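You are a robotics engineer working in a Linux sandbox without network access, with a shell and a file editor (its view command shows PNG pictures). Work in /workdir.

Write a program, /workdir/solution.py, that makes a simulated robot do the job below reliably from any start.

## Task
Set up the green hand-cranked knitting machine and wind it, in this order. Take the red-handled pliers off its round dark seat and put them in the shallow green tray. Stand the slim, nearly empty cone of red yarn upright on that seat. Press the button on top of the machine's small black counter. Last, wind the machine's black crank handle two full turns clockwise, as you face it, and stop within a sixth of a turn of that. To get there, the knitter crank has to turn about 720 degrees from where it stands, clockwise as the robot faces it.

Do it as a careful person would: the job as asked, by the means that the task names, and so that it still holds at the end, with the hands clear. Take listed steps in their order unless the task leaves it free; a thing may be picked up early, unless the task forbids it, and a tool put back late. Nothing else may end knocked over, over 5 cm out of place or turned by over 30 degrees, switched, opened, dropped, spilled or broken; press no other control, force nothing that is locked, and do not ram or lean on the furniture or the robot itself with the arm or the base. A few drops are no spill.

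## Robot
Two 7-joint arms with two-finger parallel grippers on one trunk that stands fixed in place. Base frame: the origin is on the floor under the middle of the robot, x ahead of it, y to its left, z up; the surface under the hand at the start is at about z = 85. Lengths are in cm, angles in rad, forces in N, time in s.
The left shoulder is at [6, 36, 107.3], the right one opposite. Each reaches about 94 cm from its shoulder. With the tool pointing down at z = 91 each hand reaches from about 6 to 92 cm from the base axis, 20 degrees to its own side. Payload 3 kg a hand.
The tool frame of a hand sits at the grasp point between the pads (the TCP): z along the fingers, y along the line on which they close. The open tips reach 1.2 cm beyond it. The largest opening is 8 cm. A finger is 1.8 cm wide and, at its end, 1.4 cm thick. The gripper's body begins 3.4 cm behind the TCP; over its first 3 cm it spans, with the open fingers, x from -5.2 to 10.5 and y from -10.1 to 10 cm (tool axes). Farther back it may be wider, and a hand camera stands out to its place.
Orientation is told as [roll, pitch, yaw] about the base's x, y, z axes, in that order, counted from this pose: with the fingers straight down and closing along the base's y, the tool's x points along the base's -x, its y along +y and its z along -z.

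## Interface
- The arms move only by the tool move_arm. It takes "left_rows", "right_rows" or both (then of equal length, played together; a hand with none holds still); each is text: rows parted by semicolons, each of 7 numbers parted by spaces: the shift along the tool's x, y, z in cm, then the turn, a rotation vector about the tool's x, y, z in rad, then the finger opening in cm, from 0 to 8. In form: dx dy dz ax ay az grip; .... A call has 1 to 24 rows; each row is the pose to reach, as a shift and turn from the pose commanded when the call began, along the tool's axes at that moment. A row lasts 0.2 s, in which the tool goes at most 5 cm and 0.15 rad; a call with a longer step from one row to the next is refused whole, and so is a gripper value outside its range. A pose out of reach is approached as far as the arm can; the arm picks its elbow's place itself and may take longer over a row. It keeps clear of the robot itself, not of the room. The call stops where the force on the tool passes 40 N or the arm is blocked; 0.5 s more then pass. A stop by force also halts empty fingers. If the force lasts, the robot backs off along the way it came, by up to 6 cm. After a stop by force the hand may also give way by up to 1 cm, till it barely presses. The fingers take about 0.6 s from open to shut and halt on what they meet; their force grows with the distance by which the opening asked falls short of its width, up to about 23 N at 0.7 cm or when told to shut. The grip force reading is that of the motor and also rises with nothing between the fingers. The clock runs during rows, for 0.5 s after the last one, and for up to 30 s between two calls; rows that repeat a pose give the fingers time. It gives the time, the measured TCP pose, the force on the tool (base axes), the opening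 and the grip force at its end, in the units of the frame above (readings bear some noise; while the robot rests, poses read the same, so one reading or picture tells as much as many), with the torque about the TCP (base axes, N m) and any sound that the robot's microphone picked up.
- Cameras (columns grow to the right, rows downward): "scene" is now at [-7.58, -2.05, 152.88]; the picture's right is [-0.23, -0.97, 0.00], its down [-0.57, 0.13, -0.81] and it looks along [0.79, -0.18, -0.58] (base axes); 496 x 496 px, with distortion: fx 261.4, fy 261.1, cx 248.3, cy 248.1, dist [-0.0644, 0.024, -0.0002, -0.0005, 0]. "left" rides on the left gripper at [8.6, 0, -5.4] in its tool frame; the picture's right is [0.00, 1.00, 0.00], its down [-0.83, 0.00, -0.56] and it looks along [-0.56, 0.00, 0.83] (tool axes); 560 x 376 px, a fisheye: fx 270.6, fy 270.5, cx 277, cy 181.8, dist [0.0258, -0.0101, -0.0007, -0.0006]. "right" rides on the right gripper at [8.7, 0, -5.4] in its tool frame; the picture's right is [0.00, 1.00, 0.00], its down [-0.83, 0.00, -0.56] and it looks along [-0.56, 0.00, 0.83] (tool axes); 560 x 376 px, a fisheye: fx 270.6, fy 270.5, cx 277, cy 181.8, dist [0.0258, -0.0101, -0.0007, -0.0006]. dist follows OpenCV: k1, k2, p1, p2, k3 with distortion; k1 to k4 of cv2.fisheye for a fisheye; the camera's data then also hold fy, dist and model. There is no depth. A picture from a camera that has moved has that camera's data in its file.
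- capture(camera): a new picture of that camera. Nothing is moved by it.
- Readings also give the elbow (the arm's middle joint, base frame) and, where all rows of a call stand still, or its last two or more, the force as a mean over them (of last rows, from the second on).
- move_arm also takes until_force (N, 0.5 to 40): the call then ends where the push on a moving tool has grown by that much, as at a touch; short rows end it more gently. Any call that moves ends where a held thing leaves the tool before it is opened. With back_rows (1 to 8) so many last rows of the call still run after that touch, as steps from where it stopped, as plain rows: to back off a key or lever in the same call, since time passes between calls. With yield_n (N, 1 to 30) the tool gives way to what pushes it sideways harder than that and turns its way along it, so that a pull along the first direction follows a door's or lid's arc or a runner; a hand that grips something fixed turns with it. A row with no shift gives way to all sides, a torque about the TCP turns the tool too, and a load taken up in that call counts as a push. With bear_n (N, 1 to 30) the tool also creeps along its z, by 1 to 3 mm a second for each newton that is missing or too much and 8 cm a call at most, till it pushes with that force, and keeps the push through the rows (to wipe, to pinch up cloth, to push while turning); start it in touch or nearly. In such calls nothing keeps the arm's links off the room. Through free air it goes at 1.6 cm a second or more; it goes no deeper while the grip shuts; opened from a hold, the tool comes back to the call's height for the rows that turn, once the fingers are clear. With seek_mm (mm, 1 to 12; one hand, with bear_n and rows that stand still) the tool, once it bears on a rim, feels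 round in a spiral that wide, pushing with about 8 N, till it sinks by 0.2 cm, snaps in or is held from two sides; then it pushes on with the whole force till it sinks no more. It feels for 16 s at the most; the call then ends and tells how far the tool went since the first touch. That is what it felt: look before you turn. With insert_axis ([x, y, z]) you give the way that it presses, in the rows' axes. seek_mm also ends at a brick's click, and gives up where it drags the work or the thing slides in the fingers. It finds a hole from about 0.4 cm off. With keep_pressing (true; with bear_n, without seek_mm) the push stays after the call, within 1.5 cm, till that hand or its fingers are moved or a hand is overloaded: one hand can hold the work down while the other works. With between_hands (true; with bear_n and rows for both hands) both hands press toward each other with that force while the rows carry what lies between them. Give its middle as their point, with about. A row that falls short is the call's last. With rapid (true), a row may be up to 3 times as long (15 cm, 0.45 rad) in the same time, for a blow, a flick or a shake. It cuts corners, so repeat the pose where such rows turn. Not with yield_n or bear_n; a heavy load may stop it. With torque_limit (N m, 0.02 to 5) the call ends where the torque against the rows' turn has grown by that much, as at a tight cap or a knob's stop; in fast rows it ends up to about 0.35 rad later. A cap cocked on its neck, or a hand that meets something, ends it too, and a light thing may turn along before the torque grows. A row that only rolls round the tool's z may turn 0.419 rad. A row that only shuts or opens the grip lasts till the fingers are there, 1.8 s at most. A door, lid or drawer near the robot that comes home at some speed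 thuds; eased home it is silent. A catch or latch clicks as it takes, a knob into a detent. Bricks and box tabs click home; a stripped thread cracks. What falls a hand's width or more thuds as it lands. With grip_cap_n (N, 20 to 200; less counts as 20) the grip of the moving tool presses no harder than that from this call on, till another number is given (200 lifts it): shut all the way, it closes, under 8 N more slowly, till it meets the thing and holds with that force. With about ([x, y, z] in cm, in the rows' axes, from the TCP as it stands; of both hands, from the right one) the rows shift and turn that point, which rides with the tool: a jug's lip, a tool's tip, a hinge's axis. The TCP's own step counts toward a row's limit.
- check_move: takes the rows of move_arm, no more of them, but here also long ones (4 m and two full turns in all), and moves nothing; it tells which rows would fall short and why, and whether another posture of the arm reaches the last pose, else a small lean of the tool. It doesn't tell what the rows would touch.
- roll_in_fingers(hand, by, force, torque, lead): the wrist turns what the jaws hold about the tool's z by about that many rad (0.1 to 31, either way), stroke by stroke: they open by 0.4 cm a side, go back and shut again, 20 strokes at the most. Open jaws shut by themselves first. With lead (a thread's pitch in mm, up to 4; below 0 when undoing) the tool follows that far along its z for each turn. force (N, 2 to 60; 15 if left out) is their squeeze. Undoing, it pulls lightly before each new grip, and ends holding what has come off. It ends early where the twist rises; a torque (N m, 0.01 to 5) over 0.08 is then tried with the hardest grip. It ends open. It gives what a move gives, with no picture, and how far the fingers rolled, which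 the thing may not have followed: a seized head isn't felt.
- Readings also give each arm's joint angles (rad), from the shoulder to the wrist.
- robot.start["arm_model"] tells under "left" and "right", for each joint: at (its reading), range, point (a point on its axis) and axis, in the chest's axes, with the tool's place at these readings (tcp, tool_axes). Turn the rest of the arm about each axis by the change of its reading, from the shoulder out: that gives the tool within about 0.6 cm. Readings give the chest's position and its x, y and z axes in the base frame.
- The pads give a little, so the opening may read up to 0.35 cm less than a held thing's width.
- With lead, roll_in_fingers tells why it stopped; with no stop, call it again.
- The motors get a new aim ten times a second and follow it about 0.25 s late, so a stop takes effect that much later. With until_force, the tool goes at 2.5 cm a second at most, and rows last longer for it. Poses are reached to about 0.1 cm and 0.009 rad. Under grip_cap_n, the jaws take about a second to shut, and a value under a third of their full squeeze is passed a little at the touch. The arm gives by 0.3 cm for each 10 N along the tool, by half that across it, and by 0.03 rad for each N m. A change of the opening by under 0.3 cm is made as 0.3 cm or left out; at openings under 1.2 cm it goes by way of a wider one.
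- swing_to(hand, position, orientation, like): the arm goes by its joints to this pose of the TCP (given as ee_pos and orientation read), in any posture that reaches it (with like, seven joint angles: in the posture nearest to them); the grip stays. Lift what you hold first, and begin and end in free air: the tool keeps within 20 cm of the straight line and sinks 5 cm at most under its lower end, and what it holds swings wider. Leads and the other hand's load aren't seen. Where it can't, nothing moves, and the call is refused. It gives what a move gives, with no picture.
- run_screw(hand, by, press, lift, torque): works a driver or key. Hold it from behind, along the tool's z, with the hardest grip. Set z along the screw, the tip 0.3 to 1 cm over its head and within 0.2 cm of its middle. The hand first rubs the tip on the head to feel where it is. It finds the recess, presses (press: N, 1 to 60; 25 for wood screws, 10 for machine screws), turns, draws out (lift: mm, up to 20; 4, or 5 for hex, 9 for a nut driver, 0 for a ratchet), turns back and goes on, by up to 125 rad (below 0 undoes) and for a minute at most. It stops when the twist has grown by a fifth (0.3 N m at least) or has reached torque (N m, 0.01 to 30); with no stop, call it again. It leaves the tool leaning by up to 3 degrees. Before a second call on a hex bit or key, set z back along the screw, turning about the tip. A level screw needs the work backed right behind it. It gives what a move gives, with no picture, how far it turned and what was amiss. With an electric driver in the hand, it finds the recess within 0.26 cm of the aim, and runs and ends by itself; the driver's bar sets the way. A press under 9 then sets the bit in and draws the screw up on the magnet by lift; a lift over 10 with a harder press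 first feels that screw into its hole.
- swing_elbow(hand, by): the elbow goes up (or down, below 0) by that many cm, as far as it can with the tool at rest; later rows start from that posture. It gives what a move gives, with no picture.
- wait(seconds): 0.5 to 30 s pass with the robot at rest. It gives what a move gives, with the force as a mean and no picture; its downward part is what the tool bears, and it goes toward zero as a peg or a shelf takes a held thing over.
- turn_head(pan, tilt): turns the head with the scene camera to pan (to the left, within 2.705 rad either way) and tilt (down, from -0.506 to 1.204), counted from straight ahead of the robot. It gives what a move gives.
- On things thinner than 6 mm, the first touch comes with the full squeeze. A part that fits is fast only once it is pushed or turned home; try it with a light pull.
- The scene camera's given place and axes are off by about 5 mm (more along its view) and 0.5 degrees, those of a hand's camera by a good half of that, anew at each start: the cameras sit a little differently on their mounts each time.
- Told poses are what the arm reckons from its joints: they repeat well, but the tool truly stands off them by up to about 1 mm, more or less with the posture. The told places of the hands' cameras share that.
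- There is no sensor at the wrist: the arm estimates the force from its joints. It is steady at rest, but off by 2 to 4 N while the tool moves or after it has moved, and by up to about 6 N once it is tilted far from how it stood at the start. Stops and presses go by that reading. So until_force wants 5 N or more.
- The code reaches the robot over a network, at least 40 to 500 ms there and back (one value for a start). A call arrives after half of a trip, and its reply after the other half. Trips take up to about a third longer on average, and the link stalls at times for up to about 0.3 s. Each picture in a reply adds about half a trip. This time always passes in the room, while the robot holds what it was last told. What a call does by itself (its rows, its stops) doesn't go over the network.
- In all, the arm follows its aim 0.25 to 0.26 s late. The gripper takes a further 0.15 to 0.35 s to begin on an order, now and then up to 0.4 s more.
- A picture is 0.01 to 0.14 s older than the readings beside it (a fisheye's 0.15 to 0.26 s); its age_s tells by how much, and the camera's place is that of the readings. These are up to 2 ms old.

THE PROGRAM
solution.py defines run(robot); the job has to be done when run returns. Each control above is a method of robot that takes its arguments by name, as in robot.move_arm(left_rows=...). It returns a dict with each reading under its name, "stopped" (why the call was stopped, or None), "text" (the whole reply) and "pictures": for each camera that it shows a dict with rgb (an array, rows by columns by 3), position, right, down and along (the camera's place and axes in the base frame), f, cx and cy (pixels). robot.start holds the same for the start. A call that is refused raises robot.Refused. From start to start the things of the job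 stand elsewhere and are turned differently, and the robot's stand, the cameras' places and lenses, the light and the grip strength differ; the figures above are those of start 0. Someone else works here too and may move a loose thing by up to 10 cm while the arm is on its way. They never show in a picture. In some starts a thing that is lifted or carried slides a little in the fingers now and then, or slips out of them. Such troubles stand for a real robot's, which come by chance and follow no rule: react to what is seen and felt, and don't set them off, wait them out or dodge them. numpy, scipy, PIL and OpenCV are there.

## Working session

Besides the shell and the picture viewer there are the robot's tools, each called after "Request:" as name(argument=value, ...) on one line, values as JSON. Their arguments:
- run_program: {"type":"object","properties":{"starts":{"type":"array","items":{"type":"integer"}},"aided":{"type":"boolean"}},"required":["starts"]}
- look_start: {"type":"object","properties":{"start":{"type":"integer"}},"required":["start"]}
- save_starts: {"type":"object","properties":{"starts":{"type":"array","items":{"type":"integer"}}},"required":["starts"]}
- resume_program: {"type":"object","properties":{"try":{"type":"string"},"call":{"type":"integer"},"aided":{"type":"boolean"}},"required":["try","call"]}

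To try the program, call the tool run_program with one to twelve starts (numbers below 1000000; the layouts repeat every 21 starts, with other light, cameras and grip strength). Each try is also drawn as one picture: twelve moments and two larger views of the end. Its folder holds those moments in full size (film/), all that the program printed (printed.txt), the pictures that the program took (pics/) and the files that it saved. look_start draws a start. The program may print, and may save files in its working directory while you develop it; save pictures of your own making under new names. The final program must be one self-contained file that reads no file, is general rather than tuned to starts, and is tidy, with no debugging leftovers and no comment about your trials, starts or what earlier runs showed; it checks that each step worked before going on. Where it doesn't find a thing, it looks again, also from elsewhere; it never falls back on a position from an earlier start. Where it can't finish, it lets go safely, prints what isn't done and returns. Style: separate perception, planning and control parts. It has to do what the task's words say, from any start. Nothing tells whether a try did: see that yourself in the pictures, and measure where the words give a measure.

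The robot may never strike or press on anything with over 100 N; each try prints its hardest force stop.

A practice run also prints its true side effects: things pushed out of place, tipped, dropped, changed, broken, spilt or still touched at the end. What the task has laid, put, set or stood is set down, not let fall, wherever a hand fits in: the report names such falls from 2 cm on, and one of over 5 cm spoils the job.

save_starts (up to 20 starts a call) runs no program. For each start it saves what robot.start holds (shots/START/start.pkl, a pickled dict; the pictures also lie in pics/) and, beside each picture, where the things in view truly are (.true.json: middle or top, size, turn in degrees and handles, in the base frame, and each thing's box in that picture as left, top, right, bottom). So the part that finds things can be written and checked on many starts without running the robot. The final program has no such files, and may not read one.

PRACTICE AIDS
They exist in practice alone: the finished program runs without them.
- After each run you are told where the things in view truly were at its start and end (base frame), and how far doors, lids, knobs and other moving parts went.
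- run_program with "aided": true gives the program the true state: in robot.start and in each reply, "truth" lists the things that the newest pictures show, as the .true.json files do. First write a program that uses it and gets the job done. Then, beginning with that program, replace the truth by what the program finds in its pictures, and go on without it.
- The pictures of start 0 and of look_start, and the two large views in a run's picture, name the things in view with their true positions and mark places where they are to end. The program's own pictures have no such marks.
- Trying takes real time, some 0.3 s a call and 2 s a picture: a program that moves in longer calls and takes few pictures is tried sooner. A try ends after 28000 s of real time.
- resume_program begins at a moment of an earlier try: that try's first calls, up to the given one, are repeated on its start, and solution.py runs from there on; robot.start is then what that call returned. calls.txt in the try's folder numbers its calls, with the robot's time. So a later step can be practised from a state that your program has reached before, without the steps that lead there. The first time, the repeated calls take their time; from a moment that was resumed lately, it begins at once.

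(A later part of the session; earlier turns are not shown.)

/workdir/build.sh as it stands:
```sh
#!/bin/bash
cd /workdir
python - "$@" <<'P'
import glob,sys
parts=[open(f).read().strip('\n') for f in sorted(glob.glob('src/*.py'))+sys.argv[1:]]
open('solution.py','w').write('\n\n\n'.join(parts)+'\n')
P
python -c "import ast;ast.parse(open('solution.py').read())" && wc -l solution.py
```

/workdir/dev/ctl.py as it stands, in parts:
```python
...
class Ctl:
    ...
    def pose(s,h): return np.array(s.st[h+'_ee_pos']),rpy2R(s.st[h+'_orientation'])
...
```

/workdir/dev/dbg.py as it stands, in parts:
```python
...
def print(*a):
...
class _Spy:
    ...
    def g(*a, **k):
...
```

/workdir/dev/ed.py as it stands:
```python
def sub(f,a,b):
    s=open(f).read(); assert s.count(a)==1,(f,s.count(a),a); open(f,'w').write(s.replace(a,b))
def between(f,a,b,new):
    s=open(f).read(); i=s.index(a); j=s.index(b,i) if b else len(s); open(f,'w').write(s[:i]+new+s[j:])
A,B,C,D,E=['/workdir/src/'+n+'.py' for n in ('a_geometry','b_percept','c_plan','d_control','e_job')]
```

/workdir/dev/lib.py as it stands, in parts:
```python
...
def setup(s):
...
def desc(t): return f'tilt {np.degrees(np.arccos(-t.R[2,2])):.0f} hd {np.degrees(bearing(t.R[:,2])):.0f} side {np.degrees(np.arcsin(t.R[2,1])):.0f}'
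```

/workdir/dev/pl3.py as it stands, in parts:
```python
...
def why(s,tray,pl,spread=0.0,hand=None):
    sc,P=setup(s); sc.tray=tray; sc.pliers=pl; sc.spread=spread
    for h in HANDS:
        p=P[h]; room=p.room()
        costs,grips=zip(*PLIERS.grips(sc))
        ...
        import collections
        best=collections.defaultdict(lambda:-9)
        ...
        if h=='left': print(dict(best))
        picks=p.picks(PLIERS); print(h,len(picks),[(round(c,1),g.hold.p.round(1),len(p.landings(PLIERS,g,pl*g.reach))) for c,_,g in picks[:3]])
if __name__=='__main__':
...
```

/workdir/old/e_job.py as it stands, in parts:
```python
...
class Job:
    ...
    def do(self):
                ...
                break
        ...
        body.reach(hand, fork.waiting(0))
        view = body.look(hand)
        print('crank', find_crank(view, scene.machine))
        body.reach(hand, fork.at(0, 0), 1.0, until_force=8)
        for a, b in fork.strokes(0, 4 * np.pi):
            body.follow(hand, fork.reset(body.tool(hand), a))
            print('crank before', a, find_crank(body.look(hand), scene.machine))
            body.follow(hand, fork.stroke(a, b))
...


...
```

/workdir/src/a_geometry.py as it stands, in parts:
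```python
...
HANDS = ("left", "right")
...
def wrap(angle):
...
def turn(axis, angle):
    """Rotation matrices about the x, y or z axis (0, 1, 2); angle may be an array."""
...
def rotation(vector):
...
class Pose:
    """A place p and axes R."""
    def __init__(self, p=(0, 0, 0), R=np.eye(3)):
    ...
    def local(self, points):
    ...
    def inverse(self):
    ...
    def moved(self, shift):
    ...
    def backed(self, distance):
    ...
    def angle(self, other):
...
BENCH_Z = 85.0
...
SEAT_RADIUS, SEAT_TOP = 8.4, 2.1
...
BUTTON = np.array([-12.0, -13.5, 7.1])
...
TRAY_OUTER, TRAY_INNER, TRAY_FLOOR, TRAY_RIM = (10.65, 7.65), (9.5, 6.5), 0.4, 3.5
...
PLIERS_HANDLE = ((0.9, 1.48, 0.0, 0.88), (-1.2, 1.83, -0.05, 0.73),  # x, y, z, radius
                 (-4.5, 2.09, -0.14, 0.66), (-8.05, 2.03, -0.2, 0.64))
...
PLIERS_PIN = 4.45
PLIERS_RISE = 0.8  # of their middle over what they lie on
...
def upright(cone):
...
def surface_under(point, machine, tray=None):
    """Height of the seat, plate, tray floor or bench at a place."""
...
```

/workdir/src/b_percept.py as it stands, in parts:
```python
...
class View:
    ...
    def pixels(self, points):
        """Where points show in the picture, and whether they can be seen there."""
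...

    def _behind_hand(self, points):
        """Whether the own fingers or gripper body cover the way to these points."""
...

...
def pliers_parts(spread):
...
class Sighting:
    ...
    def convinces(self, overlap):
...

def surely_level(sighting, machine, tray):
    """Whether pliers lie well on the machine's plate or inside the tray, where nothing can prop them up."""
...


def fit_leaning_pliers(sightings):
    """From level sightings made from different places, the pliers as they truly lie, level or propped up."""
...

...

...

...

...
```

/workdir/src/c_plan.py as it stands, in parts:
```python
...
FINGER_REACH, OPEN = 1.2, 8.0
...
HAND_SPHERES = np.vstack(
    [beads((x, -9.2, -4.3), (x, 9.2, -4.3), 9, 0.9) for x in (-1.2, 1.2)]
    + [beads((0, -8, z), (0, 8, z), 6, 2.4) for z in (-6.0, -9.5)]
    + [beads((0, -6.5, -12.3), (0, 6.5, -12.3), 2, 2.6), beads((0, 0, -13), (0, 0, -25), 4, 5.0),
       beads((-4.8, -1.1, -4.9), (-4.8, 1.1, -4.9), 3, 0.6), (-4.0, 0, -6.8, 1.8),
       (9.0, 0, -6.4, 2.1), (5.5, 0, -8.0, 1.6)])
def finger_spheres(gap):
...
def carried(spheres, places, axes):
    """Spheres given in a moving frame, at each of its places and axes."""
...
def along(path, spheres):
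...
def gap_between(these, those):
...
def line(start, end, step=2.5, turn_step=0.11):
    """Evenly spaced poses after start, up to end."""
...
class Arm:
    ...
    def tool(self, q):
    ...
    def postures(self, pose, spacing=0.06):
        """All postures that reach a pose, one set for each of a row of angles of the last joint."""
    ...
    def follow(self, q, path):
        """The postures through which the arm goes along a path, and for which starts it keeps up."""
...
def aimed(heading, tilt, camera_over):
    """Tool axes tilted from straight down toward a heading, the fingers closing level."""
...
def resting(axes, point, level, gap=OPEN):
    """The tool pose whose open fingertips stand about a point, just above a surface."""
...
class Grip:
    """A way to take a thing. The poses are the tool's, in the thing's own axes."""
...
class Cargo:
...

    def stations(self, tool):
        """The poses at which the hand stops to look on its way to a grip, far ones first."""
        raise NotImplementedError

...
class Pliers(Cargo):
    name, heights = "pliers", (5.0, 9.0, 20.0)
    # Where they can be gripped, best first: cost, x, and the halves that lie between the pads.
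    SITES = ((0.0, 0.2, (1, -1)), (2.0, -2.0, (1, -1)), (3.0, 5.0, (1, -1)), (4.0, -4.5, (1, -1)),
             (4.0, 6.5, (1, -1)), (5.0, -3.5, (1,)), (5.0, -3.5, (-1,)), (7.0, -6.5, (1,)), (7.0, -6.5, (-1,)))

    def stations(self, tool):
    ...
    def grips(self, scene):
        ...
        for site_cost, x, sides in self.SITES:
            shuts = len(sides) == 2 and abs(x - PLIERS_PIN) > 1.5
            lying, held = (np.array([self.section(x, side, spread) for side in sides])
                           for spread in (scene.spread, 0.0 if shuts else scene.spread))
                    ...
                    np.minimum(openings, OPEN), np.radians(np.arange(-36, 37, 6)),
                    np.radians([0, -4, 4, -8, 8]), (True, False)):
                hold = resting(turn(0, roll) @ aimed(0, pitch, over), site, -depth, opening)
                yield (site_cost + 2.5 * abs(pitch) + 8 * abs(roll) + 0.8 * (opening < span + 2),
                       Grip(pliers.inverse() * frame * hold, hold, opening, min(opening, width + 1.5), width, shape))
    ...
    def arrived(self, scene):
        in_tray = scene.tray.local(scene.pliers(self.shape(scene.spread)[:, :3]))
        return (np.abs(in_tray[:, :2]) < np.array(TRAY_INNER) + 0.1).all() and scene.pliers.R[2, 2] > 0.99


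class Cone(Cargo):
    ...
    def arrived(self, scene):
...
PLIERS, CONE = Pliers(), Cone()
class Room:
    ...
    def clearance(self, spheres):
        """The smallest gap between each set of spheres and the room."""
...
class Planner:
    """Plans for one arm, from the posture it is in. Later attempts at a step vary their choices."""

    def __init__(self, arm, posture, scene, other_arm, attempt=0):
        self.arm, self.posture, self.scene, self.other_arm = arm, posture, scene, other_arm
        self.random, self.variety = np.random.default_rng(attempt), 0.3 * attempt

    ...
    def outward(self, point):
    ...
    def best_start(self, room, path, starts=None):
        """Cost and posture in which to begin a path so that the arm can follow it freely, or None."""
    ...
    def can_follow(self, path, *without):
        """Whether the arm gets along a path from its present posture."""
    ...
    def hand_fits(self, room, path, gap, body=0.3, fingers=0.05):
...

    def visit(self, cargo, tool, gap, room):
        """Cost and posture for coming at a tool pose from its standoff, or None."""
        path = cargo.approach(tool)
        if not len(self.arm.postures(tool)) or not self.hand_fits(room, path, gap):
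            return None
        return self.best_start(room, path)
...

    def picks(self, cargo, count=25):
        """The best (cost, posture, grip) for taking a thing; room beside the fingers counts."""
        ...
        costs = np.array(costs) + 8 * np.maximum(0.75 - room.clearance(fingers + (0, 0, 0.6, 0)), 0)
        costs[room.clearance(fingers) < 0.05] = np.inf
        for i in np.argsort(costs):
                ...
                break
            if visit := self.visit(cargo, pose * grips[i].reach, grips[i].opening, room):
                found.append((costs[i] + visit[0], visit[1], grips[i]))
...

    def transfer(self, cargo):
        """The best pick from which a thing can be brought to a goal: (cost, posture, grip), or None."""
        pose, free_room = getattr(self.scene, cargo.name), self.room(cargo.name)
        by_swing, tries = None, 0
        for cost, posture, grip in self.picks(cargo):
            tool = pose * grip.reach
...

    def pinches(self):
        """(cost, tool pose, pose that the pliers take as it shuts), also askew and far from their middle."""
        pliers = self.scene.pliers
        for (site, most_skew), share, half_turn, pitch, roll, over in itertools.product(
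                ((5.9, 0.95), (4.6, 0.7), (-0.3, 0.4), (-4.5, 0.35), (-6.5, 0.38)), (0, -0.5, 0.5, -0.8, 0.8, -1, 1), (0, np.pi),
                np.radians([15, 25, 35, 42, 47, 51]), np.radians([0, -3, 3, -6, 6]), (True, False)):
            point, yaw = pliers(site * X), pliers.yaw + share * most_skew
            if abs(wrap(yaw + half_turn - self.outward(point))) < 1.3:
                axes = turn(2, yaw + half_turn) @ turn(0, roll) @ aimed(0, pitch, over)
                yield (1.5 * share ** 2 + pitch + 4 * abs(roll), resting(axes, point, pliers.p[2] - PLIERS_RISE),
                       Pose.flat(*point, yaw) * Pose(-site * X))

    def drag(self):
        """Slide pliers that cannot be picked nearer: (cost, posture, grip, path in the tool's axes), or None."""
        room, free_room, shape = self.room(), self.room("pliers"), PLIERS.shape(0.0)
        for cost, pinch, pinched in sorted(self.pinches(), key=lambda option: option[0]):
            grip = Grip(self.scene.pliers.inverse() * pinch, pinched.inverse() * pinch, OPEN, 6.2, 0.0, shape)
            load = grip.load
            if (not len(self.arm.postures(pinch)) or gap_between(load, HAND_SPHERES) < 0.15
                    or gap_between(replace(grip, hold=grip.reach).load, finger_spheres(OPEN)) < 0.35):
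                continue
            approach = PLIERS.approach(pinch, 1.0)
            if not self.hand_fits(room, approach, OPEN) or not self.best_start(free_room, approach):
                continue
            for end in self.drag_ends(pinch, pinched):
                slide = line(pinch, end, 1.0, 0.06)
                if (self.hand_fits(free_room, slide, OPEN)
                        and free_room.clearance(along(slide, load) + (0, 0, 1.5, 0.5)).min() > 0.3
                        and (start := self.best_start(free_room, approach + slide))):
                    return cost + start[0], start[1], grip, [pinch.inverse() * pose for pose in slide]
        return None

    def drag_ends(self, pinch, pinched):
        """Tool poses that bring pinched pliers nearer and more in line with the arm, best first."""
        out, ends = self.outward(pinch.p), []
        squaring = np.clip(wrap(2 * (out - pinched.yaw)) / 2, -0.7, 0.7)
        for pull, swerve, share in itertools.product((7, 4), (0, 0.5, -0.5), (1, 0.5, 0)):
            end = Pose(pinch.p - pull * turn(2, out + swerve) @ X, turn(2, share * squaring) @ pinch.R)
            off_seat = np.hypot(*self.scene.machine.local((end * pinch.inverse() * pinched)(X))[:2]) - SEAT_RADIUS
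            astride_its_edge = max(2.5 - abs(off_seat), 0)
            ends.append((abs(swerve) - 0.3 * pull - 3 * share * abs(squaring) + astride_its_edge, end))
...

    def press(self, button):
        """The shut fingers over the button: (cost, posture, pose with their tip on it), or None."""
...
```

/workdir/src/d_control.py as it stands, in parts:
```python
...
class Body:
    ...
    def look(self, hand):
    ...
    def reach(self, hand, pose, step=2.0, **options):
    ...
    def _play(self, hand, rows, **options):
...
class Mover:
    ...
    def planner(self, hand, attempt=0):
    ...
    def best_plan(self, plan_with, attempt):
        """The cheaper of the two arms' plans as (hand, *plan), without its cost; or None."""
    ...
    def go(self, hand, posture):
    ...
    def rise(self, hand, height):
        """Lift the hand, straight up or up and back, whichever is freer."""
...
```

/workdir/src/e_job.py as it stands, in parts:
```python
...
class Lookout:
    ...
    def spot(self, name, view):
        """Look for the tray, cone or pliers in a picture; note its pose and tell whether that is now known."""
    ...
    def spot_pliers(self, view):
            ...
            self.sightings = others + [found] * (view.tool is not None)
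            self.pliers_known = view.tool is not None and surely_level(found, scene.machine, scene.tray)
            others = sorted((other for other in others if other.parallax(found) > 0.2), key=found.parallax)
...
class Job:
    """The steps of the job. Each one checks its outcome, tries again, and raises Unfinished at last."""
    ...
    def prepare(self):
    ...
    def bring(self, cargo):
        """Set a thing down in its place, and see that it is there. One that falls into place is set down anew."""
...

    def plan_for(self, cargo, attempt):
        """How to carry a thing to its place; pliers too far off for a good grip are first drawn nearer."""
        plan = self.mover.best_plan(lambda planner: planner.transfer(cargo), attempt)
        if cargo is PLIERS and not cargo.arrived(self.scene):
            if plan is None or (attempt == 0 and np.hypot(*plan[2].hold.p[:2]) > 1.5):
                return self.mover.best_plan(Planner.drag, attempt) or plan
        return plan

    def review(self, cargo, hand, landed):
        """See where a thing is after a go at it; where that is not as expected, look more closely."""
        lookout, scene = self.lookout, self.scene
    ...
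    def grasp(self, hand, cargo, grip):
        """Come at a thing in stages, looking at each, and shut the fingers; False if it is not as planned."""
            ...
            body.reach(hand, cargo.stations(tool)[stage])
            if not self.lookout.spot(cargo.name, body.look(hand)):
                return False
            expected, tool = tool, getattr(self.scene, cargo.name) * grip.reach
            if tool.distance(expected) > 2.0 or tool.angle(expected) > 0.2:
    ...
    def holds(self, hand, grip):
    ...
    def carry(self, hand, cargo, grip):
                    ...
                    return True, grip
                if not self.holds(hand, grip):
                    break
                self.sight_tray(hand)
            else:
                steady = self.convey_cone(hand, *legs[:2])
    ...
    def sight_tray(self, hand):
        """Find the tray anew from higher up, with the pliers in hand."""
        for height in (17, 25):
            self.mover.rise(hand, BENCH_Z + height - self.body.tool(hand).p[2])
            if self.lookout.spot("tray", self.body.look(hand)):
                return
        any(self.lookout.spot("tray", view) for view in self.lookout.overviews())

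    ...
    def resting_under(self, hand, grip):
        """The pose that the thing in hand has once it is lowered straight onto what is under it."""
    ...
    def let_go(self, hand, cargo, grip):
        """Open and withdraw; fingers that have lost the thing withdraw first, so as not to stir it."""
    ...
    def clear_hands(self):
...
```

```bash
cd /workdir && cat dev/pl1.py && ls shots | sort -n | tr '\n' ' ' && cat > /tmp/e.py <<'P'
exec(open('/workdir/dev/ed.py').read())
sub(C,'''    SITES = ((0.0, 0.2, (1, -1)), (2.0, -2.0, (1, -1)), (3.0, 5.0, (1, -1)), (4.0, -4.5, (1, -1)),
             (4.0, 6.5, (1, -1)), (5.0, -3.5, (1,)), (5.0, -3.5, (-1,)), (7.0, -6.5, (1,)), (7.0, -6.5, (-1,)))
''','''    SITES = ((0.0, 0.2, (1, -1)), (2.0, -2.0, (1, -1)), (4.0, -4.0, (1, -1)), (5.0, -3.0, (1,)), (5.0, -3.0, (-1,)))
''')
sub(C,"shuts = len(sides) == 2 and abs(x - PLIERS_PIN) > 1.5\n","shuts = len(sides) == 2\n")
sub(C,"np.radians([0, -4, 4, -8, 8]), (True, False)):\n                hold","np.radians([0, -4, 4]), (True, False)):\n                hold")
sub(C,"2.5 * abs(pitch) + 8 * abs(roll)","2.5 * abs(pitch) + 20 * abs(roll)")
P
python /tmp/e.py && time python dev/pl1.py 2>&1 | cut -c1-170
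```

```text
exec(open('dev/lib.py').read())
for s in map(int,sys.argv[1:]) if len(sys.argv)>1 else range(21):
    sc,P=setup(s)
    for h,p in P.items():
        t0=time.time(); o=f'{s} {h[0]}: '
        r=p.transfer(PLIERS)
        if r: o+=f'PL {r[0]:.1f} x{r[2].hold.p[0]:.1f} op{r[2].opening:.1f} {desc(sc.pliers*r[2].reach)}'
        else:
            r=p.drag(); o+='PL none' if r is None else f'DRAG {r[0]:.1f} x{r[2].reach.p[0]:.1f} {desc(sc.pliers*r[2].reach)}'
        o+=f' ({time.time()-t0:.1f}s)'; t0=time.time(); pl=sc.pliers; sc.pliers=sc.tray*Pose((0,0,1.2))
        r=p.transfer(CONE); o+=' | CONE '+(f'{r[0]:.1f} {desc(sc.cone*r[2].reach)}' if r else 'none')+f' ({time.time()-t0:.1f}s)'; t0=time.time()
        c=sc.cone; sc.cone=next(CONE.goals(sc,None))[1]
        sc.pliers,sc.cone=pl,c; print(o,flush=True)
0 1 2 3 4 5 6 7 8 9 10 11 12 13 14 15 16 17 18 19 20 0 l: PL 4.1 x-0.1 op8.0 tilt 30 hd 19 side 0 (0.5s) | CONE 2.8 tilt 83 hd -90 side 0 (0.5s)
0 r: PL 4.7 x-0.1 op8.0 tilt 30 hd 19 side 0 (0.5s) | CONE 2.3 tilt 83 hd -67 side 0 (1.5s)
1 l: DRAG 2.8 x6.2 tilt 35 hd 11 side 3 (0.7s) | CONE 2.3 tilt 83 hd -113 side 0 (0.4s)
1 r: PL none (1.4s) | CONE none (0.7s)
2 l: PL 2.4 x0.3 op8.0 tilt 6 hd -63 side -0 (0.4s) | CONE 1.7 tilt 83 hd -90 side 0 (0.5s)
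2 r: PL none (0.9s) | CONE none (0.7s)
3 l: DRAG 5.9 x6.3 tilt 47 hd -44 side -3 (0.8s) | CONE 2.5 tilt 83 hd -113 side 0 (0.4s)
3 r: PL none (1.1s) | CONE none (0.7s)
4 l: DRAG 3.7 x6.2 tilt 25 hd -77 side 0 (0.6s) | CONE 2.9 tilt 83 hd -90 side 0 (0.4s)
4 r: PL 2.9 x0.2 op8.0 tilt 0 hd 0 side 0 (0.4s) | CONE 2.1 tilt 83 hd -113 side 0 (3.6s)
5 l: DRAG 4.7 x5.6 tilt 35 hd -83 side 0 (0.7s) | CONE 2.1 tilt 83 hd -113 side 0 (0.4s)
5 r: PL 6.7 x0.3 op8.0 tilt 13 hd 35 side -4 (0.7s) | CONE 2.3 tilt 83 hd -45 side 0 (0.4s)
6 l: PL 3.6 x0.3 op8.0 tilt 12 hd -75 side -0 (0.4s) | CONE 1.9 tilt 83 hd -90 side 0 (0.5s)
6 r: PL 7.2 x0.2 op8.0 tilt 4 hd 15 side 4 (1.0s) | CONE 2.5 tilt 83 hd -45 side 0 (0.5s)
7 l: DRAG 6.1 x-7.0 tilt 51 hd -71 side -6 (1.0s) | CONE 4.8 tilt 83 hd -90 side 0 (0.5s)
7 r: PL 3.4 x0.2 op8.0 tilt 0 hd 0 side 0 (0.5s) | CONE 2.0 tilt 83 hd -45 side 0 (0.4s)
8 l: DRAG 3.1 x-6.9 tilt 35 hd -79 side 0 (0.6s) | CONE 5.3 tilt 83 hd -113 side 0 (0.5s)
8 r: PL 2.8 x0.2 op8.0 tilt 0 hd 0 side 0 (0.4s) | CONE 1.8 tilt 83 hd -45 side 0 (0.5s)
9 l: PL 5.2 x0.2 op8.0 tilt 4 hd -19 side 4 (0.5s) | CONE 1.8 tilt 83 hd -135 side 0 (0.6s)
9 r: PL 21.1 x-2.8 op2.7 tilt 18 hd 59 side -4 (0.9s) | CONE 8.1 tilt 74 hd 112 side 0 (2.2s)
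10 l: PL 5.1 x0.5 op8.0 tilt 24 hd -90 side 0 (0.4s) | CONE 1.9 tilt 83 hd -113 side 0 (0.5s)
10 r: DRAG 5.2 x4.4 tilt 25 hd 52 side -3 (1.5s) | CONE 2.3 tilt 83 hd -23 side 0 (0.5s)
11 l: PL 4.9 x0.3 op8.0 tilt 7 hd -56 side 4 (0.5s) | CONE 1.7 tilt 83 hd -90 side 0 (0.4s)
11 r: PL none (1.1s) | CONE none (0.6s)
12 l: PL 4.1 x0.3 op8.0 tilt 12 hd -15 side -0 (0.4s) | CONE 2.0 tilt 83 hd -113 side 0 (0.5s)
12 r: PL 4.7 x0.3 op8.0 tilt 12 hd -15 side -0 (0.6s) | CONE 2.6 tilt 83 hd -67 side 0 (0.4s)
13 l: PL 2.9 x0.1 op8.0 tilt 12 hd -88 side 0 (0.4s) | CONE 1.9 tilt 83 hd -113 side 0 (0.4s)
13 r: PL none (1.5s) | CONE 2.3 tilt 83 hd -23 side 0 (0.5s)
14 l: PL 11.5 x-3.0 op2.7 tilt 4 hd -27 side 4 (0.7s) | CONE 2.0 tilt 83 hd -113 side 0 (0.5s)
14 r: PL 6.7 x0.1 op8.0 tilt 13 hd 45 side -4 (1.0s) | CONE 2.6 tilt 83 hd -67 side 0 (0.4s)
15 l: PL 5.2 x0.5 op8.0 tilt 24 hd -90 side 0 (0.4s) | CONE 2.2 tilt 83 hd -90 side 0 (0.5s)
15 r: DRAG 5.3 x4.2 tilt 35 hd 70 side 0 (0.9s) | CONE 2.2 tilt 83 hd -45 side 0 (0.5s)
16 l: DRAG 3.8 x6.3 tilt 35 hd -63 side 0 (0.6s) | CONE 2.3 tilt 83 hd -113 side 0 (0.4s)
16 r: DRAG 5.3 x-0.6 tilt 26 hd 59 side 6 (1.4s) | CONE 2.4 tilt 83 hd -45 side 0 (0.4s)
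17 l: PL 3.3 x0.3 op8.0 tilt 6 hd -14 side -0 (0.4s) | CONE 1.8 tilt 83 hd -113 side 0 (0.5s)
17 r: PL 6.5 x0.5 op8.0 tilt 30 hd -14 side 0 (0.6s) | CONE 2.3 tilt 83 hd -45 side 0 (0.5s)
18 l: DRAG 6.0 x-7.0 tilt 51 hd -75 side -6 (0.9s) | CONE 2.1 tilt 83 hd -113 side 0 (0.5s)
18 r: PL none (1.5s) | CONE 2.5 tilt 83 hd 0 side 0 (0.4s)
19 l: DRAG 1.7 x6.2 tilt 25 hd 9 side 0 (0.6s) | CONE 2.8 tilt 83 hd -90 side 0 (0.4s)
19 r: PL 3.3 x0.3 op8.0 tilt 12 hd 9 side -0 (0.5s) | CONE 2.0 tilt 83 hd -90 side 0 (1.4s)
20 l: DRAG 3.8 x5.6 tilt 35 hd -63 side -6 (0.7s) | CONE 2.4 tilt 83 hd -90 side 0 (0.5s)
20 r: DRAG 5.0 x5.7 tilt 42 hd -38 side -6 (1.9s) | CONE 2.8 tilt 83 hd -67 side 0 (0.4s)
real	0m59.537s
user	0m59.666s
sys	0m0.056s
```

```bash
cd /workdir && cat > /tmp/e.py <<'P'
exec(open('/workdir/dev/ed.py').read())
between(C,"    def pinches(self):","    def press(self, button):",'''    def pinches(self):
        """(cost, grip) for sliding the pliers, also askew and far from their middle; it turns them as it shuts."""
        scene, pliers, shape = self.scene, self.scene.pliers, PLIERS.shape(0.0)
        for (site, most_skew, opening), share, half_turn, pitch, roll, over in itertools.product(
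                PLIERS.PINCHES, (0, -0.5, 0.5, -0.8, 0.8, -1, 1), (0, np.pi),
                np.radians([0, 15, 25, 35, 42, 47, 51]), np.radians([0, -3, 3, -6, 6]), (True, False)):
            point, skew = pliers(site * X), share * most_skew
            if abs(wrap(pliers.yaw + skew + half_turn - self.outward(point))) < (1.3 if pitch else np.pi / 2):
                level = max(point[2] - PLIERS_RISE, surface_under(point, scene.machine, scene.tray))
                axes = turn(2, pliers.yaw + skew + half_turn) @ turn(0, roll) @ aimed(0, pitch, over)
                pinch = resting(axes, point, level, opening)
                pinched = Pose(point, turn(2, skew) @ pliers.R) * Pose(-site * X)
                yield (1.5 * share ** 2 + pitch + 4 * abs(roll) + 0.3 * (OPEN - opening),
                       Grip(pliers.inverse() * pinch, pinched.inverse() * pinch, opening, min(opening, 6.2), 0.0, shape))

    def drag(self):
        """Slide pliers to where they can be picked: (cost, posture, grip, path in the tool's axes), or None."""
        room, free_room = self.room(), self.room("pliers")
        for cost, grip in sorted(self.pinches(), key=lambda option: option[0]):
            pinch, load = self.scene.pliers * grip.reach, grip.load
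            if (gap_between(load, HAND_SPHERES) < 0.15 or not self.hand_fits(room, [pinch], grip.opening)
                    or gap_between(replace(grip, hold=grip.reach).load, finger_spheres(grip.opening)) < 0.35
                    or not len(self.arm.postures(pinch))):
                continue
            approach = PLIERS.approach(pinch, 1.0)
            if not self.hand_fits(room, approach, grip.opening) or not self.best_start(free_room, approach):
                continue
            for end in self.drag_ends(pinch, grip, free_room):
                slide = line(pinch, end, 1.0, 0.06)
                gaps = free_room.clearance(along([pinch, *slide], load) + (0, 0, 1.5, 0.5))
                if (gaps.min() > min(gaps[0] - 0.1, 0.3) and self.hand_fits(free_room, slide, grip.opening)
                        and (start := self.best_start(free_room, approach + slide))):
                    return cost + start[0], start[1], grip, [pinch.inverse() * pose for pose in slide]
        return None

    def drag_ends(self, pinch, grip, room):
        """Tool poses that leave pinched pliers clearly easier to take, best first."""
        def hardship(tool):
            pliers = tool * grip.hold.inverse()
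            remoteness = max(np.hypot(*(pliers.p - self.arm.shoulder)[:2]) - 62, 0)
            askew = abs(wrap(2 * (out - pliers.yaw))) / 2
            astride_seat = max(2.5 - abs(np.hypot(*self.scene.machine.local(pliers(X))[:2]) - SEAT_RADIUS), 0)
            crowding = max(2 - room.clearance(carried(PLIERS.ELBOW_ROOM, pliers.p, turn(2, pliers.yaw))), 0)
            return 0.3 * remoteness + 3 * askew * min(remoteness / 5, 1) + astride_seat + 1.5 * crowding

        out = self.outward(pinch.p)
        ends = [Pose(pinch.p - pull * turn(2, out + swerve) @ X, turn(2, twist) @ pinch.R)
                for pull in (7, 4) for swerve in np.arange(-3, 3.1, 0.5) for twist in (0, 0.35, -0.35, 0.7, -0.7)]
        bar = hardship(pinch) - 1
        options = [(hardship(end) + 0.5 * end.angle(pinch), end) for end in ends]
        return [end for cost, end in sorted(options, key=lambda option: option[0]) if cost < bar][:24]

''')
sub(C,'''
    def stations(self, tool):
        return [tool.backed(way)''','''    # Where they can be pinched to slide them: x, the most skew, the opening to come with.
    PINCHES = ((5.9, 0.95, OPEN), (4.6, 0.7, OPEN), (5.4, 0.25, 4.6), (-0.3, 0.4, OPEN), (-4.5, 0.35, OPEN), (-6.5, 0.38, OPEN))
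    # What the fingers and the hand need beside them for the best grip.
    ELBOW_ROOM = np.array([(0, side * y, z, r) for y, z, r in ((4, 1.7, 0), (8.5, 8, 2.5)) for side in (1, -1)])

    def stations(self, tool):
        return [tool.backed(way)''')
sub(C,'''    def __init__(self, arm, posture, scene, other_arm, attempt=0):
        self.arm, self.posture, self.scene, self.other_arm = arm, posture, scene, other_arm
''','''    def __init__(self, arm, posture, scene, other_arm, attempt=0):
        self.arm, self.posture, self.scene, self.other_arm = arm, posture, scene, other_arm
''')
sub(C,'''    def visit(self, cargo, tool, gap, room):''','''    def visit(self, cargo, tool, gap, room, spare=0.05):''')
sub(C,"not self.hand_fits(room, path, gap):\n            return None","not self.hand_fits(room, path, gap, fingers=spare):\n            return None")
sub(C,"def picks(self, cargo, count=25):","def picks(self, cargo, spare, count=25):")
sub(C,"costs[room.clearance(fingers) < 0.05] = np.inf","costs[room.clearance(fingers) < spare] = np.inf")
sub(C,"grips[i].opening, room):","grips[i].opening, room, spare):")
sub(C,'''    def transfer(self, cargo):
        """The best pick from which a thing can be brought to a goal: (cost, posture, grip), or None."""
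''','''    def transfer(self, cargo, spare=0.05):
        """The best pick from which a thing can be brought to a goal: (cost, posture, grip), or None.

        The fingers keep some room to spare; with less than none they may brush what lies beside it.
        """
''')
sub(C,"in self.picks(cargo):","in self.picks(cargo, spare):")
sub(C,'''        return (np.abs(in_tray[:, :2]) < np.array(TRAY_INNER) + 0.1).all() and scene.pliers.R[2, 2] > 0.99
''','''        return (np.abs(in_tray) < (*np.add(TRAY_INNER, 0.4), TRAY_RIM - 0.8)).all()
''')
between(E,"    def plan_for(self, cargo, attempt):","    def review(",'''    def plan_for(self, cargo, attempt):
        """How to carry a thing to its place; pliers that offer no good grip are first slid elsewhere."""
        plan = self.mover.best_plan(lambda planner: planner.transfer(cargo), attempt)
        if cargo.arrived(self.scene):
            return plan
        if cargo is PLIERS and (plan is None or (attempt == 0 and np.hypot(*plan[2].hold.p[:2]) > 1.5)):
            plan = self.mover.best_plan(Planner.drag, attempt) or plan
        return plan or self.mover.best_plan(lambda planner: planner.transfer(cargo, spare=-0.4), attempt)

''')
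# only the plate is sure to be level
between(B,"def surely_level(","def fit_leaning_pliers",'''def surely_level(sighting, machine):
    """Whether pliers lie well on the machine's plate, where nothing can prop them up."""
    outline = machine.local(sighting.pose(np.vstack([points for points, _ in pliers_parts(sighting.spread)])))
    on_plate = all(surface_under(sighting.pose(x * X), machine) > machine.p[2] for x in (-2, 4))
    by_counter = (np.abs(outline - BUTTON)[:, :2] < (3, 4.5)).all(1).any()
    return on_plate and not by_counter and sighting.convinces(0.66)


''')
sub(E,"surely_level(found, scene.machine, scene.tray)","surely_level(found, scene.machine)")
P
python /tmp/e.py && sed -i 's/p.picks(PLIERS)/p.picks(PLIERS,.05)/' dev/pl3.py && cat > dev/pl4.py <<'P'
exec(open('dev/lib.py').read())
for s in map(int,sys.argv[1:]):
    sc,P=setup(s); o=f'{s}:'
    for k in range(4):
        t0=time.time(); tr=[(r[0],h,r) for h in HANDS if (r:=P[h].transfer(PLIERS))]
        tr=min(tr,key=lambda x:x[0]) if tr else None
        if tr and (k or np.hypot(*tr[2][2].hold.p[:2])<1.5): o+=f' PICK {tr[1][0]} {tr[0]:.1f} x{tr[2][2].hold.p[0]:.1f} {desc(sc.pliers*tr[2][2].reach)}'; break
        dr=[(r[0],h,r) for h in HANDS if (r:=P[h].drag())]
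        if not dr: o+=' NONE'; break
        c,h,(_,q,g,sl)=min(dr,key=lambda x:x[0]); new=sc.pliers*g.reach*sl[-1]*g.hold.inverse()
        o+=f' drag {h[0]} {c:.1f} x{g.reach.p[0]:.1f} op{g.opening} {desc(sc.pliers*g.reach)} by {(new.p-sc.pliers.p)[:2].round(0)} turn {np.degrees(wrap(new.yaw-sc.pliers.yaw)):.0f} ({time.time()-t0:.0f}s);'
        new.p[2]=surface_under(new(X),sc.machine)+.8; sc.pliers=new
    print(o,flush=True)
P
python dev/pl4.py 1 3 16 18 20 14
```

```text
1: drag l 3.0 x6.2 op8.0 tilt 35 hd 11 side 3 by [-4. -1.] turn -67 (4s); PICK l 5.6 x0.5 tilt 30 hd -25 side -0
3: drag l 5.4 x6.3 op8.0 tilt 47 hd -44 side -3 by [-3.  2.] turn 44 (4s); PICK l 6.9 x0.6 tilt 36 hd -46 side -0
16: drag l 3.8 x6.3 op8.0 tilt 35 hd -63 side 0 by [-2.  5.] turn 47 (3s); PICK l 5.5 x0.5 tilt 24 hd -43 side 0
18: drag l 6.0 x-7.0 op8.0 tilt 51 hd -75 side -6 by [-2.  3.] turn 37 (4s); PICK l 5.1 x-0.2 tilt 36 hd -60 side 0
20: drag l 4.5 x5.6 op8.0 tilt 35 hd -63 side -6 by [-5.  3.] turn 47 (4s); PICK l 2.6 x0.1 tilt 12 hd -52 side -0
14: PICK r 6.7 x0.1 tilt 13 hd 45 side -4
```

```bash
cd /workdir && cat > /tmp/e.py <<'P'
exec(open('/workdir/dev/ed.py').read())
sub(E,'''            if not self.lookout.spot(cargo.name, body.look(hand)):
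                return False
            expected''','''            view = body.look(hand)
            if stage and cargo is PLIERS and not view.shows(self.scene.pliers(PLIERS.HANDLES)):
                break
            if not self.lookout.spot(cargo.name, view):
                return False
            expected''')
sub(B,'''    def _behind_hand(self''','''    def shows(self, points):
        """Whether most of some points can be seen."""
        return self.pixels(points)[1].mean() > 0.6

    def _behind_hand(self''')
sub(C,'''    # Where they can be gripped, best first''','''    HANDLES = np.array([(x, side * y, z) for x, y, z, _ in PLIERS_HANDLE for side in (1, -1)])
    # Where they can be gripped, best first''')
sub(E,'''                if not self.holds(hand, grip):
                    break
                self.sight_tray(hand)
''','''                if not (self.holds(hand, grip) and self.sight_tray(hand)):
                    break
''')
sub(E,'''        """Find the tray anew from higher up, with the pliers in hand."""''','''        """Find the tray anew from higher up, with the pliers in hand; tells whether it was seen."""''')
sub(E,'''            if self.lookout.spot("tray", self.body.look(hand)):
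                return
        any(''','''            if self.lookout.spot("tray", self.body.look(hand)):
                return True
        return any(''')
P
python /tmp/e.py && cat > dev/drop_cone.py <<'P'


# ---- development only: recovery drill for the cone ----
def run(robot):
    job = Job(_Spy(robot)); body, scene = job.body, job.scene
    rng = np.random.default_rng(int(abs(robot.start['pictures']['scene']['f']) * 1000) + int(robot.start['pictures']['scene']['rgb'].sum()))
    count = []; h = job.handle
    def handle(cargo, hand, posture, grip, slide=None):
        count.append(('up' if upright(scene.cone) else 'ly') + f'{np.degrees(np.arccos(-grip.hold.R[2, 2])):.0f}'); return h(cargo, hand, posture, grip, slide)
    job.handle = handle
    job.prepare(); job.bring(PLIERS); count[:] = []
    for k in range(3):
        plan = job.plan_for(CONE, 1)
        if plan is None: print('@no re-pick'); break
        hand, posture, grip = plan
        job.mover.go(hand, posture)
        if not job.grasp(hand, CONE, grip): job.let_go(hand, CONE, grip); job.review(CONE, hand, False); continue
        top = body.tool(hand).moved((BENCH_Z + 4.1 - scene.cone.p[2]) * Z); body.reach(hand, top)
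        room = job.mover.planner(hand).room('cone')
        for _ in range(300):
            goal = scene.machine((rng.uniform(-38, -12), rng.uniform(-8, 12), 0)); goal[2] = top.p[2]
            end = Pose(goal, turn(2, rng.uniform(-0.5, 0.9)) @ top.R)
            tip = end * Pose(R=turn(1, rng.choice([-1, 1]) * 0.3))
            tip = Pose(end.p + Z, rotation(0.36 * turn(2, rng.uniform(0, 6.28)) @ X) @ end.R)
            path = line(top, end) + line(end, tip)
            if room.clearance(along(path, np.vstack([grip.load, HAND_SPHERES]))).min() > 1 and job.mover.planner(hand).can_follow(path, 'cone'): break
        else: print('@no drop site'); path = [top]
        body.follow(hand, path); o = body.tool(hand)
        body._play(hand, [(*o.local(o.p + d * Z), 0, 0, 0, 8) for d in (0, 0, 0, 0, 2, 5, 7)]); body.opening[hand] = 8.0
        scene.cone = job.resting_under(hand, grip); scene.cone.R = np.eye(3); job.mover.rise(hand, 4)
        count[:] = []
        try:
            job.review(CONE, hand, False); tr = _TRUE['nearly empty cone']
            print(f'@drop {k} n{body.robot.n} at {scene.machine.local(tr[0]).round(0)} tilt {tr[2]} err {(scene.cone(8.7 * Z) - tr[0]).round(1)}')
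            job.bring(CONE); tr = _TRUE['nearly empty cone']
            print(f'@ok {" ".join(count)} {scene.machine.local(tr[0]).round(1)} t{tr[2]}')
        except Unfinished as e:
            print(f'@FAIL {" ".join(count)} {e}'); break
    job.clear_hands()
P
./build.sh dev/dbg.py
```

```text
1951 solution.py
```

Request:
run_program(starts=[22,24,37,39,41,35], aided=true)

```text
start 22: the program ran to its end; ended at 215 s after 130 calls; force stops 0; side effects: none; picture: runs/011_start22/film.png
truly, at the start (base frame, cm): pliers middle [92.3, 9.8, 87.9], turned -138.0 degrees; passed sample tray top [71.8, 32.0, 85.4], turned -88.0 degrees; nearly empty cone middle [58.5, -5.0, 93.7], turned -87.0 degrees; knitter supply seat top [91.0, 10.0, 87.1], turned -90.0 degrees; knitter zero button middle [79.0, -3.5, 91.6], slid to -0.0 (shut 0.0, open 0.4); knitter crank middle [72.8, -17.0, 99.0], turned to 0.0 degrees (shut 0.0, open 360.0); passed sample tray middle [71.8, 32.0, 86.7], turned -88.0 degrees; wax ring middle [49.0, 3.2, 85.8], turned 90.0 degrees; knitter cam ring middle [92.0, -17.1, 110.3], turned to 0.0 degrees (shut 0.0, open 360.0)
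truly, at the end (base frame, cm): pliers middle [71.0, 31.8, 86.2], turned -88.0 degrees; passed sample tray top [71.8, 32.0, 85.4], turned -88.0 degrees; nearly empty cone middle [90.8, 10.0, 95.8], turned -27.0 degrees; knitter supply seat top [91.0, 10.0, 87.1], turned -90.0 degrees; knitter zero button middle [79.0, -3.5, 91.6], slid to -0.0 (shut 0.0, open 0.4); knitter crank middle [72.8, -16.8, 99.0], turned to 722.8 degrees (shut 0.0, open 360.0)
truly, parts that move: knitter zero button slides from 0 (shut) to 4 (open) mm: -0 at the start, -0 to 4 on the way, -0 at the end; knitter crank turns from 0 (shut) to 360 (open) degrees: 0 at the start, 0 to 722.8 on the way, 722.8 at the end; knitter cam ring turns from 0 (shut) to 360 (open) degrees: 0 at the start, 0 to 0 on the way, 0 at the end; guides drawer slides from 0 (shut) to 360 (open) mm: 0 at the start, 0 to 0 on the way, 0 at the end; hand winder crank turns from 0 (shut) to 360 (open) degrees: 0 at the start, 0 to 0 on the way, 0 at the end; hand winder platter turns from 0 (shut) to 360 (open) degrees: 0 at the start, 0 to 0 on the way, 0 at the end

start 24: the program ran to its end; ended at 256 s after 133 calls; force stops 0; side effects: none; picture: runs/011_start24/film.png
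truly, at the start (base frame, cm): pliers middle [96.8, 25.1, 87.9], turned 90.0 degrees; passed sample tray top [73.0, 48.8, 85.4], turned -179.0 degrees; nearly empty cone middle [63.8, 3.4, 93.7], turned 28.0 degrees; knitter supply seat top [96.0, 25.0, 87.1], turned -90.0 degrees; knitter zero button middle [84.0, 11.5, 91.6], slid to -0.0 (shut 0.0, open 0.4); knitter crank middle [77.8, -2.0, 99.0], turned to 0.0 degrees (shut 0.0, open 360.0); wax ring middle [54.0, 3.5, 85.8], turned 90.0 degrees
truly, at the end (base frame, cm): pliers middle [73.3, 49.8, 86.2], turned -178.0 degrees; passed sample tray top [73.0, 48.8, 85.4], turned -179.0 degrees; nearly empty cone middle [95.8, 24.6, 95.8], turned 100.0 degrees; knitter supply seat top [96.0, 25.0, 87.1], turned -90.0 degrees; knitter zero button middle [84.0, 11.5, 91.6], slid to -0.0 (shut 0.0, open 0.4); knitter crank middle [77.8, -2.1, 99.0], turned to 719.3 degrees (shut 0.0, open 360.0)
truly, parts that move: knitter zero button slides from 0 (shut) to 4 (open) mm: -0 at the start, -0 to 4 on the way, -0 at the end; knitter crank turns from 0 (shut) to 360 (open) degrees: 0 at the start, 0 to 719.3 on the way, 719.3 at the end; knitter cam ring turns from 0 (shut) to 360 (open) degrees: 0 at the start, 0 to 0 on the way, 0 at the end; guides drawer slides from 0 (shut) to 360 (open) mm: 0 at the start, 0 to 0 on the way, 0 at the end; hand winder crank turns from 0 (shut) to 360 (open) degrees: 0 at the start, 0 to 0 on the way, 0 at the end; hand winder platter turns from 0 (shut) to 360 (open) degrees: 0 at the start, 0 to 0 on the way, 0 at the end

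start 37: the program ran to its end; ended at 242 s after 133 calls; force stops 0; side effects: none; picture: runs/011_start37/film.png
truly, at the start (base frame, cm): pliers middle [86.8, -4.9, 87.9], turned 90.0 degrees; passed sample tray top [53.7, 26.3, 85.4], turned 96.0 degrees; nearly empty cone middle [56.7, -13.9, 93.7], turned 72.0 degrees; knitter supply seat top [86.0, -5.0, 87.1], turned -90.0 degrees; knitter zero button middle [74.0, -18.5, 91.6], slid to -0.0 (shut 0.0, open 0.4); knitter crank middle [67.8, -32.0, 99.0], turned to 0.0 degrees (shut 0.0, open 360.0); wax ring middle [44.0, -6.4, 85.8], turned 90.0 degrees; passed sample tray middle [53.7, 26.3, 86.7], turned 96.0 degrees; knitter cam ring middle [87.0, -32.1, 110.3], turned to 0.0 degrees (shut 0.0, open 360.0)
truly, at the end (base frame, cm): pliers middle [52.6, 25.9, 86.2], turned -83.0 degrees; passed sample tray top [53.7, 26.3, 85.4], turned 96.0 degrees; nearly empty cone middle [86.1, -4.6, 95.8], turned 117.0 degrees; knitter supply seat top [86.0, -5.0, 87.1], turned -90.0 degrees; knitter zero button middle [74.0, -18.5, 91.6], slid to -0.0 (shut 0.0, open 0.4); knitter crank middle [67.8, -32.0, 99.0], turned to 719.5 degrees (shut 0.0, open 360.0)
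truly, parts that move: knitter zero button slides from 0 (shut) to 4 (open) mm: -0 at the start, -0 to 4 on the way, -0 at the end; knitter crank turns from 0 (shut) to 360 (open) degrees: 0 at the start, 0 to 719.5 on the way, 719.5 at the end; knitter cam ring turns from 0 (shut) to 360 (open) degrees: 0 at the start, 0 to 0 on the way, 0 at the end; hand winder crank turns from 0 (shut) to 360 (open) degrees: 0 at the start, 0 to 0 on the way, 0 at the end; guides drawer slides from 0 (shut) to 360 (open) mm: 0 at the start, 0 to 0 on the way, 0 at the end; hand winder platter turns from 0 (shut) to 360 (open) degrees: 0 at the start, 0 to 0 on the way, 0 at the end

start 39: the program ran to its end; ended at 339 s after 218 calls; force stops 1, the hardest at 40 N; side effects: none; picture: runs/011_start39/film.png
truly, at the start (base frame, cm): pliers middle [87.4, 0.6, 87.9], turned -97.0 degrees; passed sample tray top [48.0, 26.7, 85.4], turned -163.0 degrees; nearly empty cone middle [60.3, 0.1, 93.7], turned 169.0 degrees; knitter supply seat top [86.0, 0.0, 87.1], turned -90.0 degrees; knitter zero button middle [74.0, -13.5, 91.6], slid to -0.0 (shut 0.0, open 0.4); knitter crank middle [67.8, -27.0, 99.0], turned to 0.0 degrees (shut 0.0, open 360.0); knitter cam ring middle [87.0, -27.1, 110.3], turned to 0.0 degrees (shut 0.0, open 360.0); wax ring middle [44.0, -20.5, 85.8], turned 90.0 degrees; passed sample tray middle [48.0, 26.7, 86.7], turned -163.0 degrees
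truly, at the end (base frame, cm): pliers middle [47.2, 26.1, 86.2], turned -134.0 degrees; passed sample tray top [48.0, 26.7, 85.4], turned -163.0 degrees; nearly empty cone middle [87.8, 1.0, 95.8], turned 13.0 degrees; knitter supply seat top [86.0, 0.0, 87.1], turned -90.0 degrees; knitter zero button middle [74.0, -13.5, 91.6], slid to -0.0 (shut 0.0, open 0.4); knitter crank middle [67.8, -27.0, 99.0], turned to 719.1 degrees (shut 0.0, open 360.0)
truly, parts that move: knitter zero button slides from 0 (shut) to 4 (open) mm: -0 at the start, -0 to 4 on the way, -0 at the end; knitter crank turns from 0 (shut) to 360 (open) degrees: 0 at the start, 0 to 719.1 on the way, 719.1 at the end; knitter cam ring turns from 0 (shut) to 360 (open) degrees: 0 at the start, 0 to 0 on the way, 0 at the end; guides drawer slides from 0 (shut) to 360 (open) mm: 0 at the start, 0 to 0 on the way, 0 at the end; hand winder crank turns from 0 (shut) to 360 (open) degrees: 0 at the start, 0 to 0 on the way, 0 at the end; hand winder platter turns from 0 (shut) to 360 (open) degrees: 0 at the start, 0 to 0 on the way, 0 at the end
#41 LOST | carry left pliers  -> False | #53 LOST | carry left pliers  -> False | #65 LOST | carry left pliers  -> False | #107 LOST | carry left cone  -> False | grasp left cone  -> False | #124 STOP stopped in row 14 (left hand): the force on the tool passed its limit at 40 N (the re |

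start 41: the program ran to its end; ended at 222 s after 128 calls; force stops 0; side effects: none; picture: runs/011_start41/film.png
truly, at the start (base frame, cm): pliers middle [85.1, 1.8, 87.9], turned -99.0 degrees; passed sample tray top [59.7, 15.2, 85.4], turned -4.0 degrees; nearly empty cone middle [66.4, -13.9, 93.7], turned -36.0 degrees; knitter supply seat top [86.0, 0.0, 87.1], turned -90.0 degrees; knitter zero button middle [74.0, -13.5, 91.6], slid to -0.0 (shut 0.0, open 0.4); knitter crank middle [67.8, -27.0, 99.0], turned to 0.0 degrees (shut 0.0, open 360.0); passed sample tray middle [59.7, 15.2, 86.7], turned -4.0 degrees; knitter cam ring middle [87.0, -27.2, 110.3], turned to 0.0 degrees (shut 0.0, open 360.0); wax ring middle [44.0, -13.5, 85.8], turned 90.0 degrees
truly, at the end (base frame, cm): pliers middle [59.7, 14.2, 86.2], turned -30.0 degrees; passed sample tray top [59.7, 15.2, 85.4], turned -4.0 degrees; nearly empty cone middle [85.8, 0.0, 95.8], turned -6.0 degrees; knitter supply seat top [86.0, 0.0, 87.1], turned -90.0 degrees; knitter zero button middle [74.0, -13.5, 91.6], slid to -0.0 (shut 0.0, open 0.4); knitter crank middle [67.8, -27.2, 99.0], turned to 717.8 degrees (shut 0.0, open 360.0)
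truly, parts that move: knitter zero button slides from 0 (shut) to 4 (open) mm: -0 at the start, -0 to 4 on the way, -0 at the end; knitter crank turns from 0 (shut) to 360 (open) degrees: 0 at the start, 0 to 717.8 on the way, 717.8 at the end; knitter cam ring turns from 0 (shut) to 360 (open) degrees: 0 at the start, 0 to 0 on the way, 0 at the end; guides drawer slides from 0 (shut) to 360 (open) mm: 0 at the start, 0 to 0 on the way, 0 at the end; hand winder platter turns from 0 (shut) to 360 (open) degrees: 0 at the start, 0 to 0 on the way, 0 at the end; hand winder crank turns from 0 (shut) to 360 (open) degrees: 0 at the start, 0 to 0 on the way, 0 at the end

start 35: the program ran to its end; ended at 226 s after 117 calls; force stops 0; side effects: none; picture: runs/011_start35/film.png
truly, at the start (base frame, cm): pliers middle [81.2, 1.1, 87.9], turned 62.0 degrees; passed sample tray top [43.6, 23.5, 85.4], turned -9.0 degrees; nearly empty cone middle [56.3, -8.6, 93.7], turned 10.0 degrees; knitter supply seat top [81.0, 0.0, 87.1], turned -90.0 degrees; knitter zero button middle [69.0, -13.5, 91.6], slid to -0.0 (shut 0.0, open 0.4); knitter crank middle [62.8, -27.0, 99.0], turned to 0.0 degrees (shut 0.0, open 360.0); knitter cam ring middle [82.0, -27.2, 110.3], turned to 0.0 degrees (shut 0.0, open 360.0); passed sample tray middle [43.6, 23.5, 86.7], turned -9.0 degrees; wax ring middle [39.0, -22.4, 85.8], turned 90.0 degrees
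truly, at the end (base frame, cm): pliers middle [43.9, 25.0, 86.2], turned 144.0 degrees; passed sample tray top [43.6, 23.5, 85.4], turned -9.0 degrees; nearly empty cone middle [81.0, 0.1, 95.8], turned 55.0 degrees; knitter supply seat top [81.0, 0.0, 87.1], turned -90.0 degrees; knitter zero button middle [69.0, -13.5, 91.6], slid to -0.0 (shut 0.0, open 0.4); knitter crank middle [62.8, -26.9, 99.0], turned to 720.7 degrees (shut 0.0, open 360.0); hand winder crank middle [56.7, 50.5, 90.2], turned to 0.0 degrees (shut 0.0, open 360.0); hand winder platter middle [68.0, 50.5, 98.7], turned to 0.0 degrees (shut 0.0, open 360.0)
truly, parts that move: knitter zero button slides from 0 (shut) to 4 (open) mm: -0 at the start, -0 to 4 on the way, -0 at the end; knitter crank turns from 0 (shut) to 360 (open) degrees: 0 at the start, 0 to 720.7 on the way, 720.7 at the end; knitter cam ring turns from 0 (shut) to 360 (open) degrees: 0 at the start, 0 to 0 on the way, 0 at the end; hand winder crank turns from 0 (shut) to 360 (open) degrees: 0 at the start, 0 to 0 on the way, 0 at the end; hand winder platter turns from 0 (shut) to 360 (open) degrees: 0 at the start, 0 to 0 on the way, 0 at the end; guides drawer slides from 0 (shut) to 360 (open) mm: 0 at the start, 0 to 0 on the way, 0 at the end
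```

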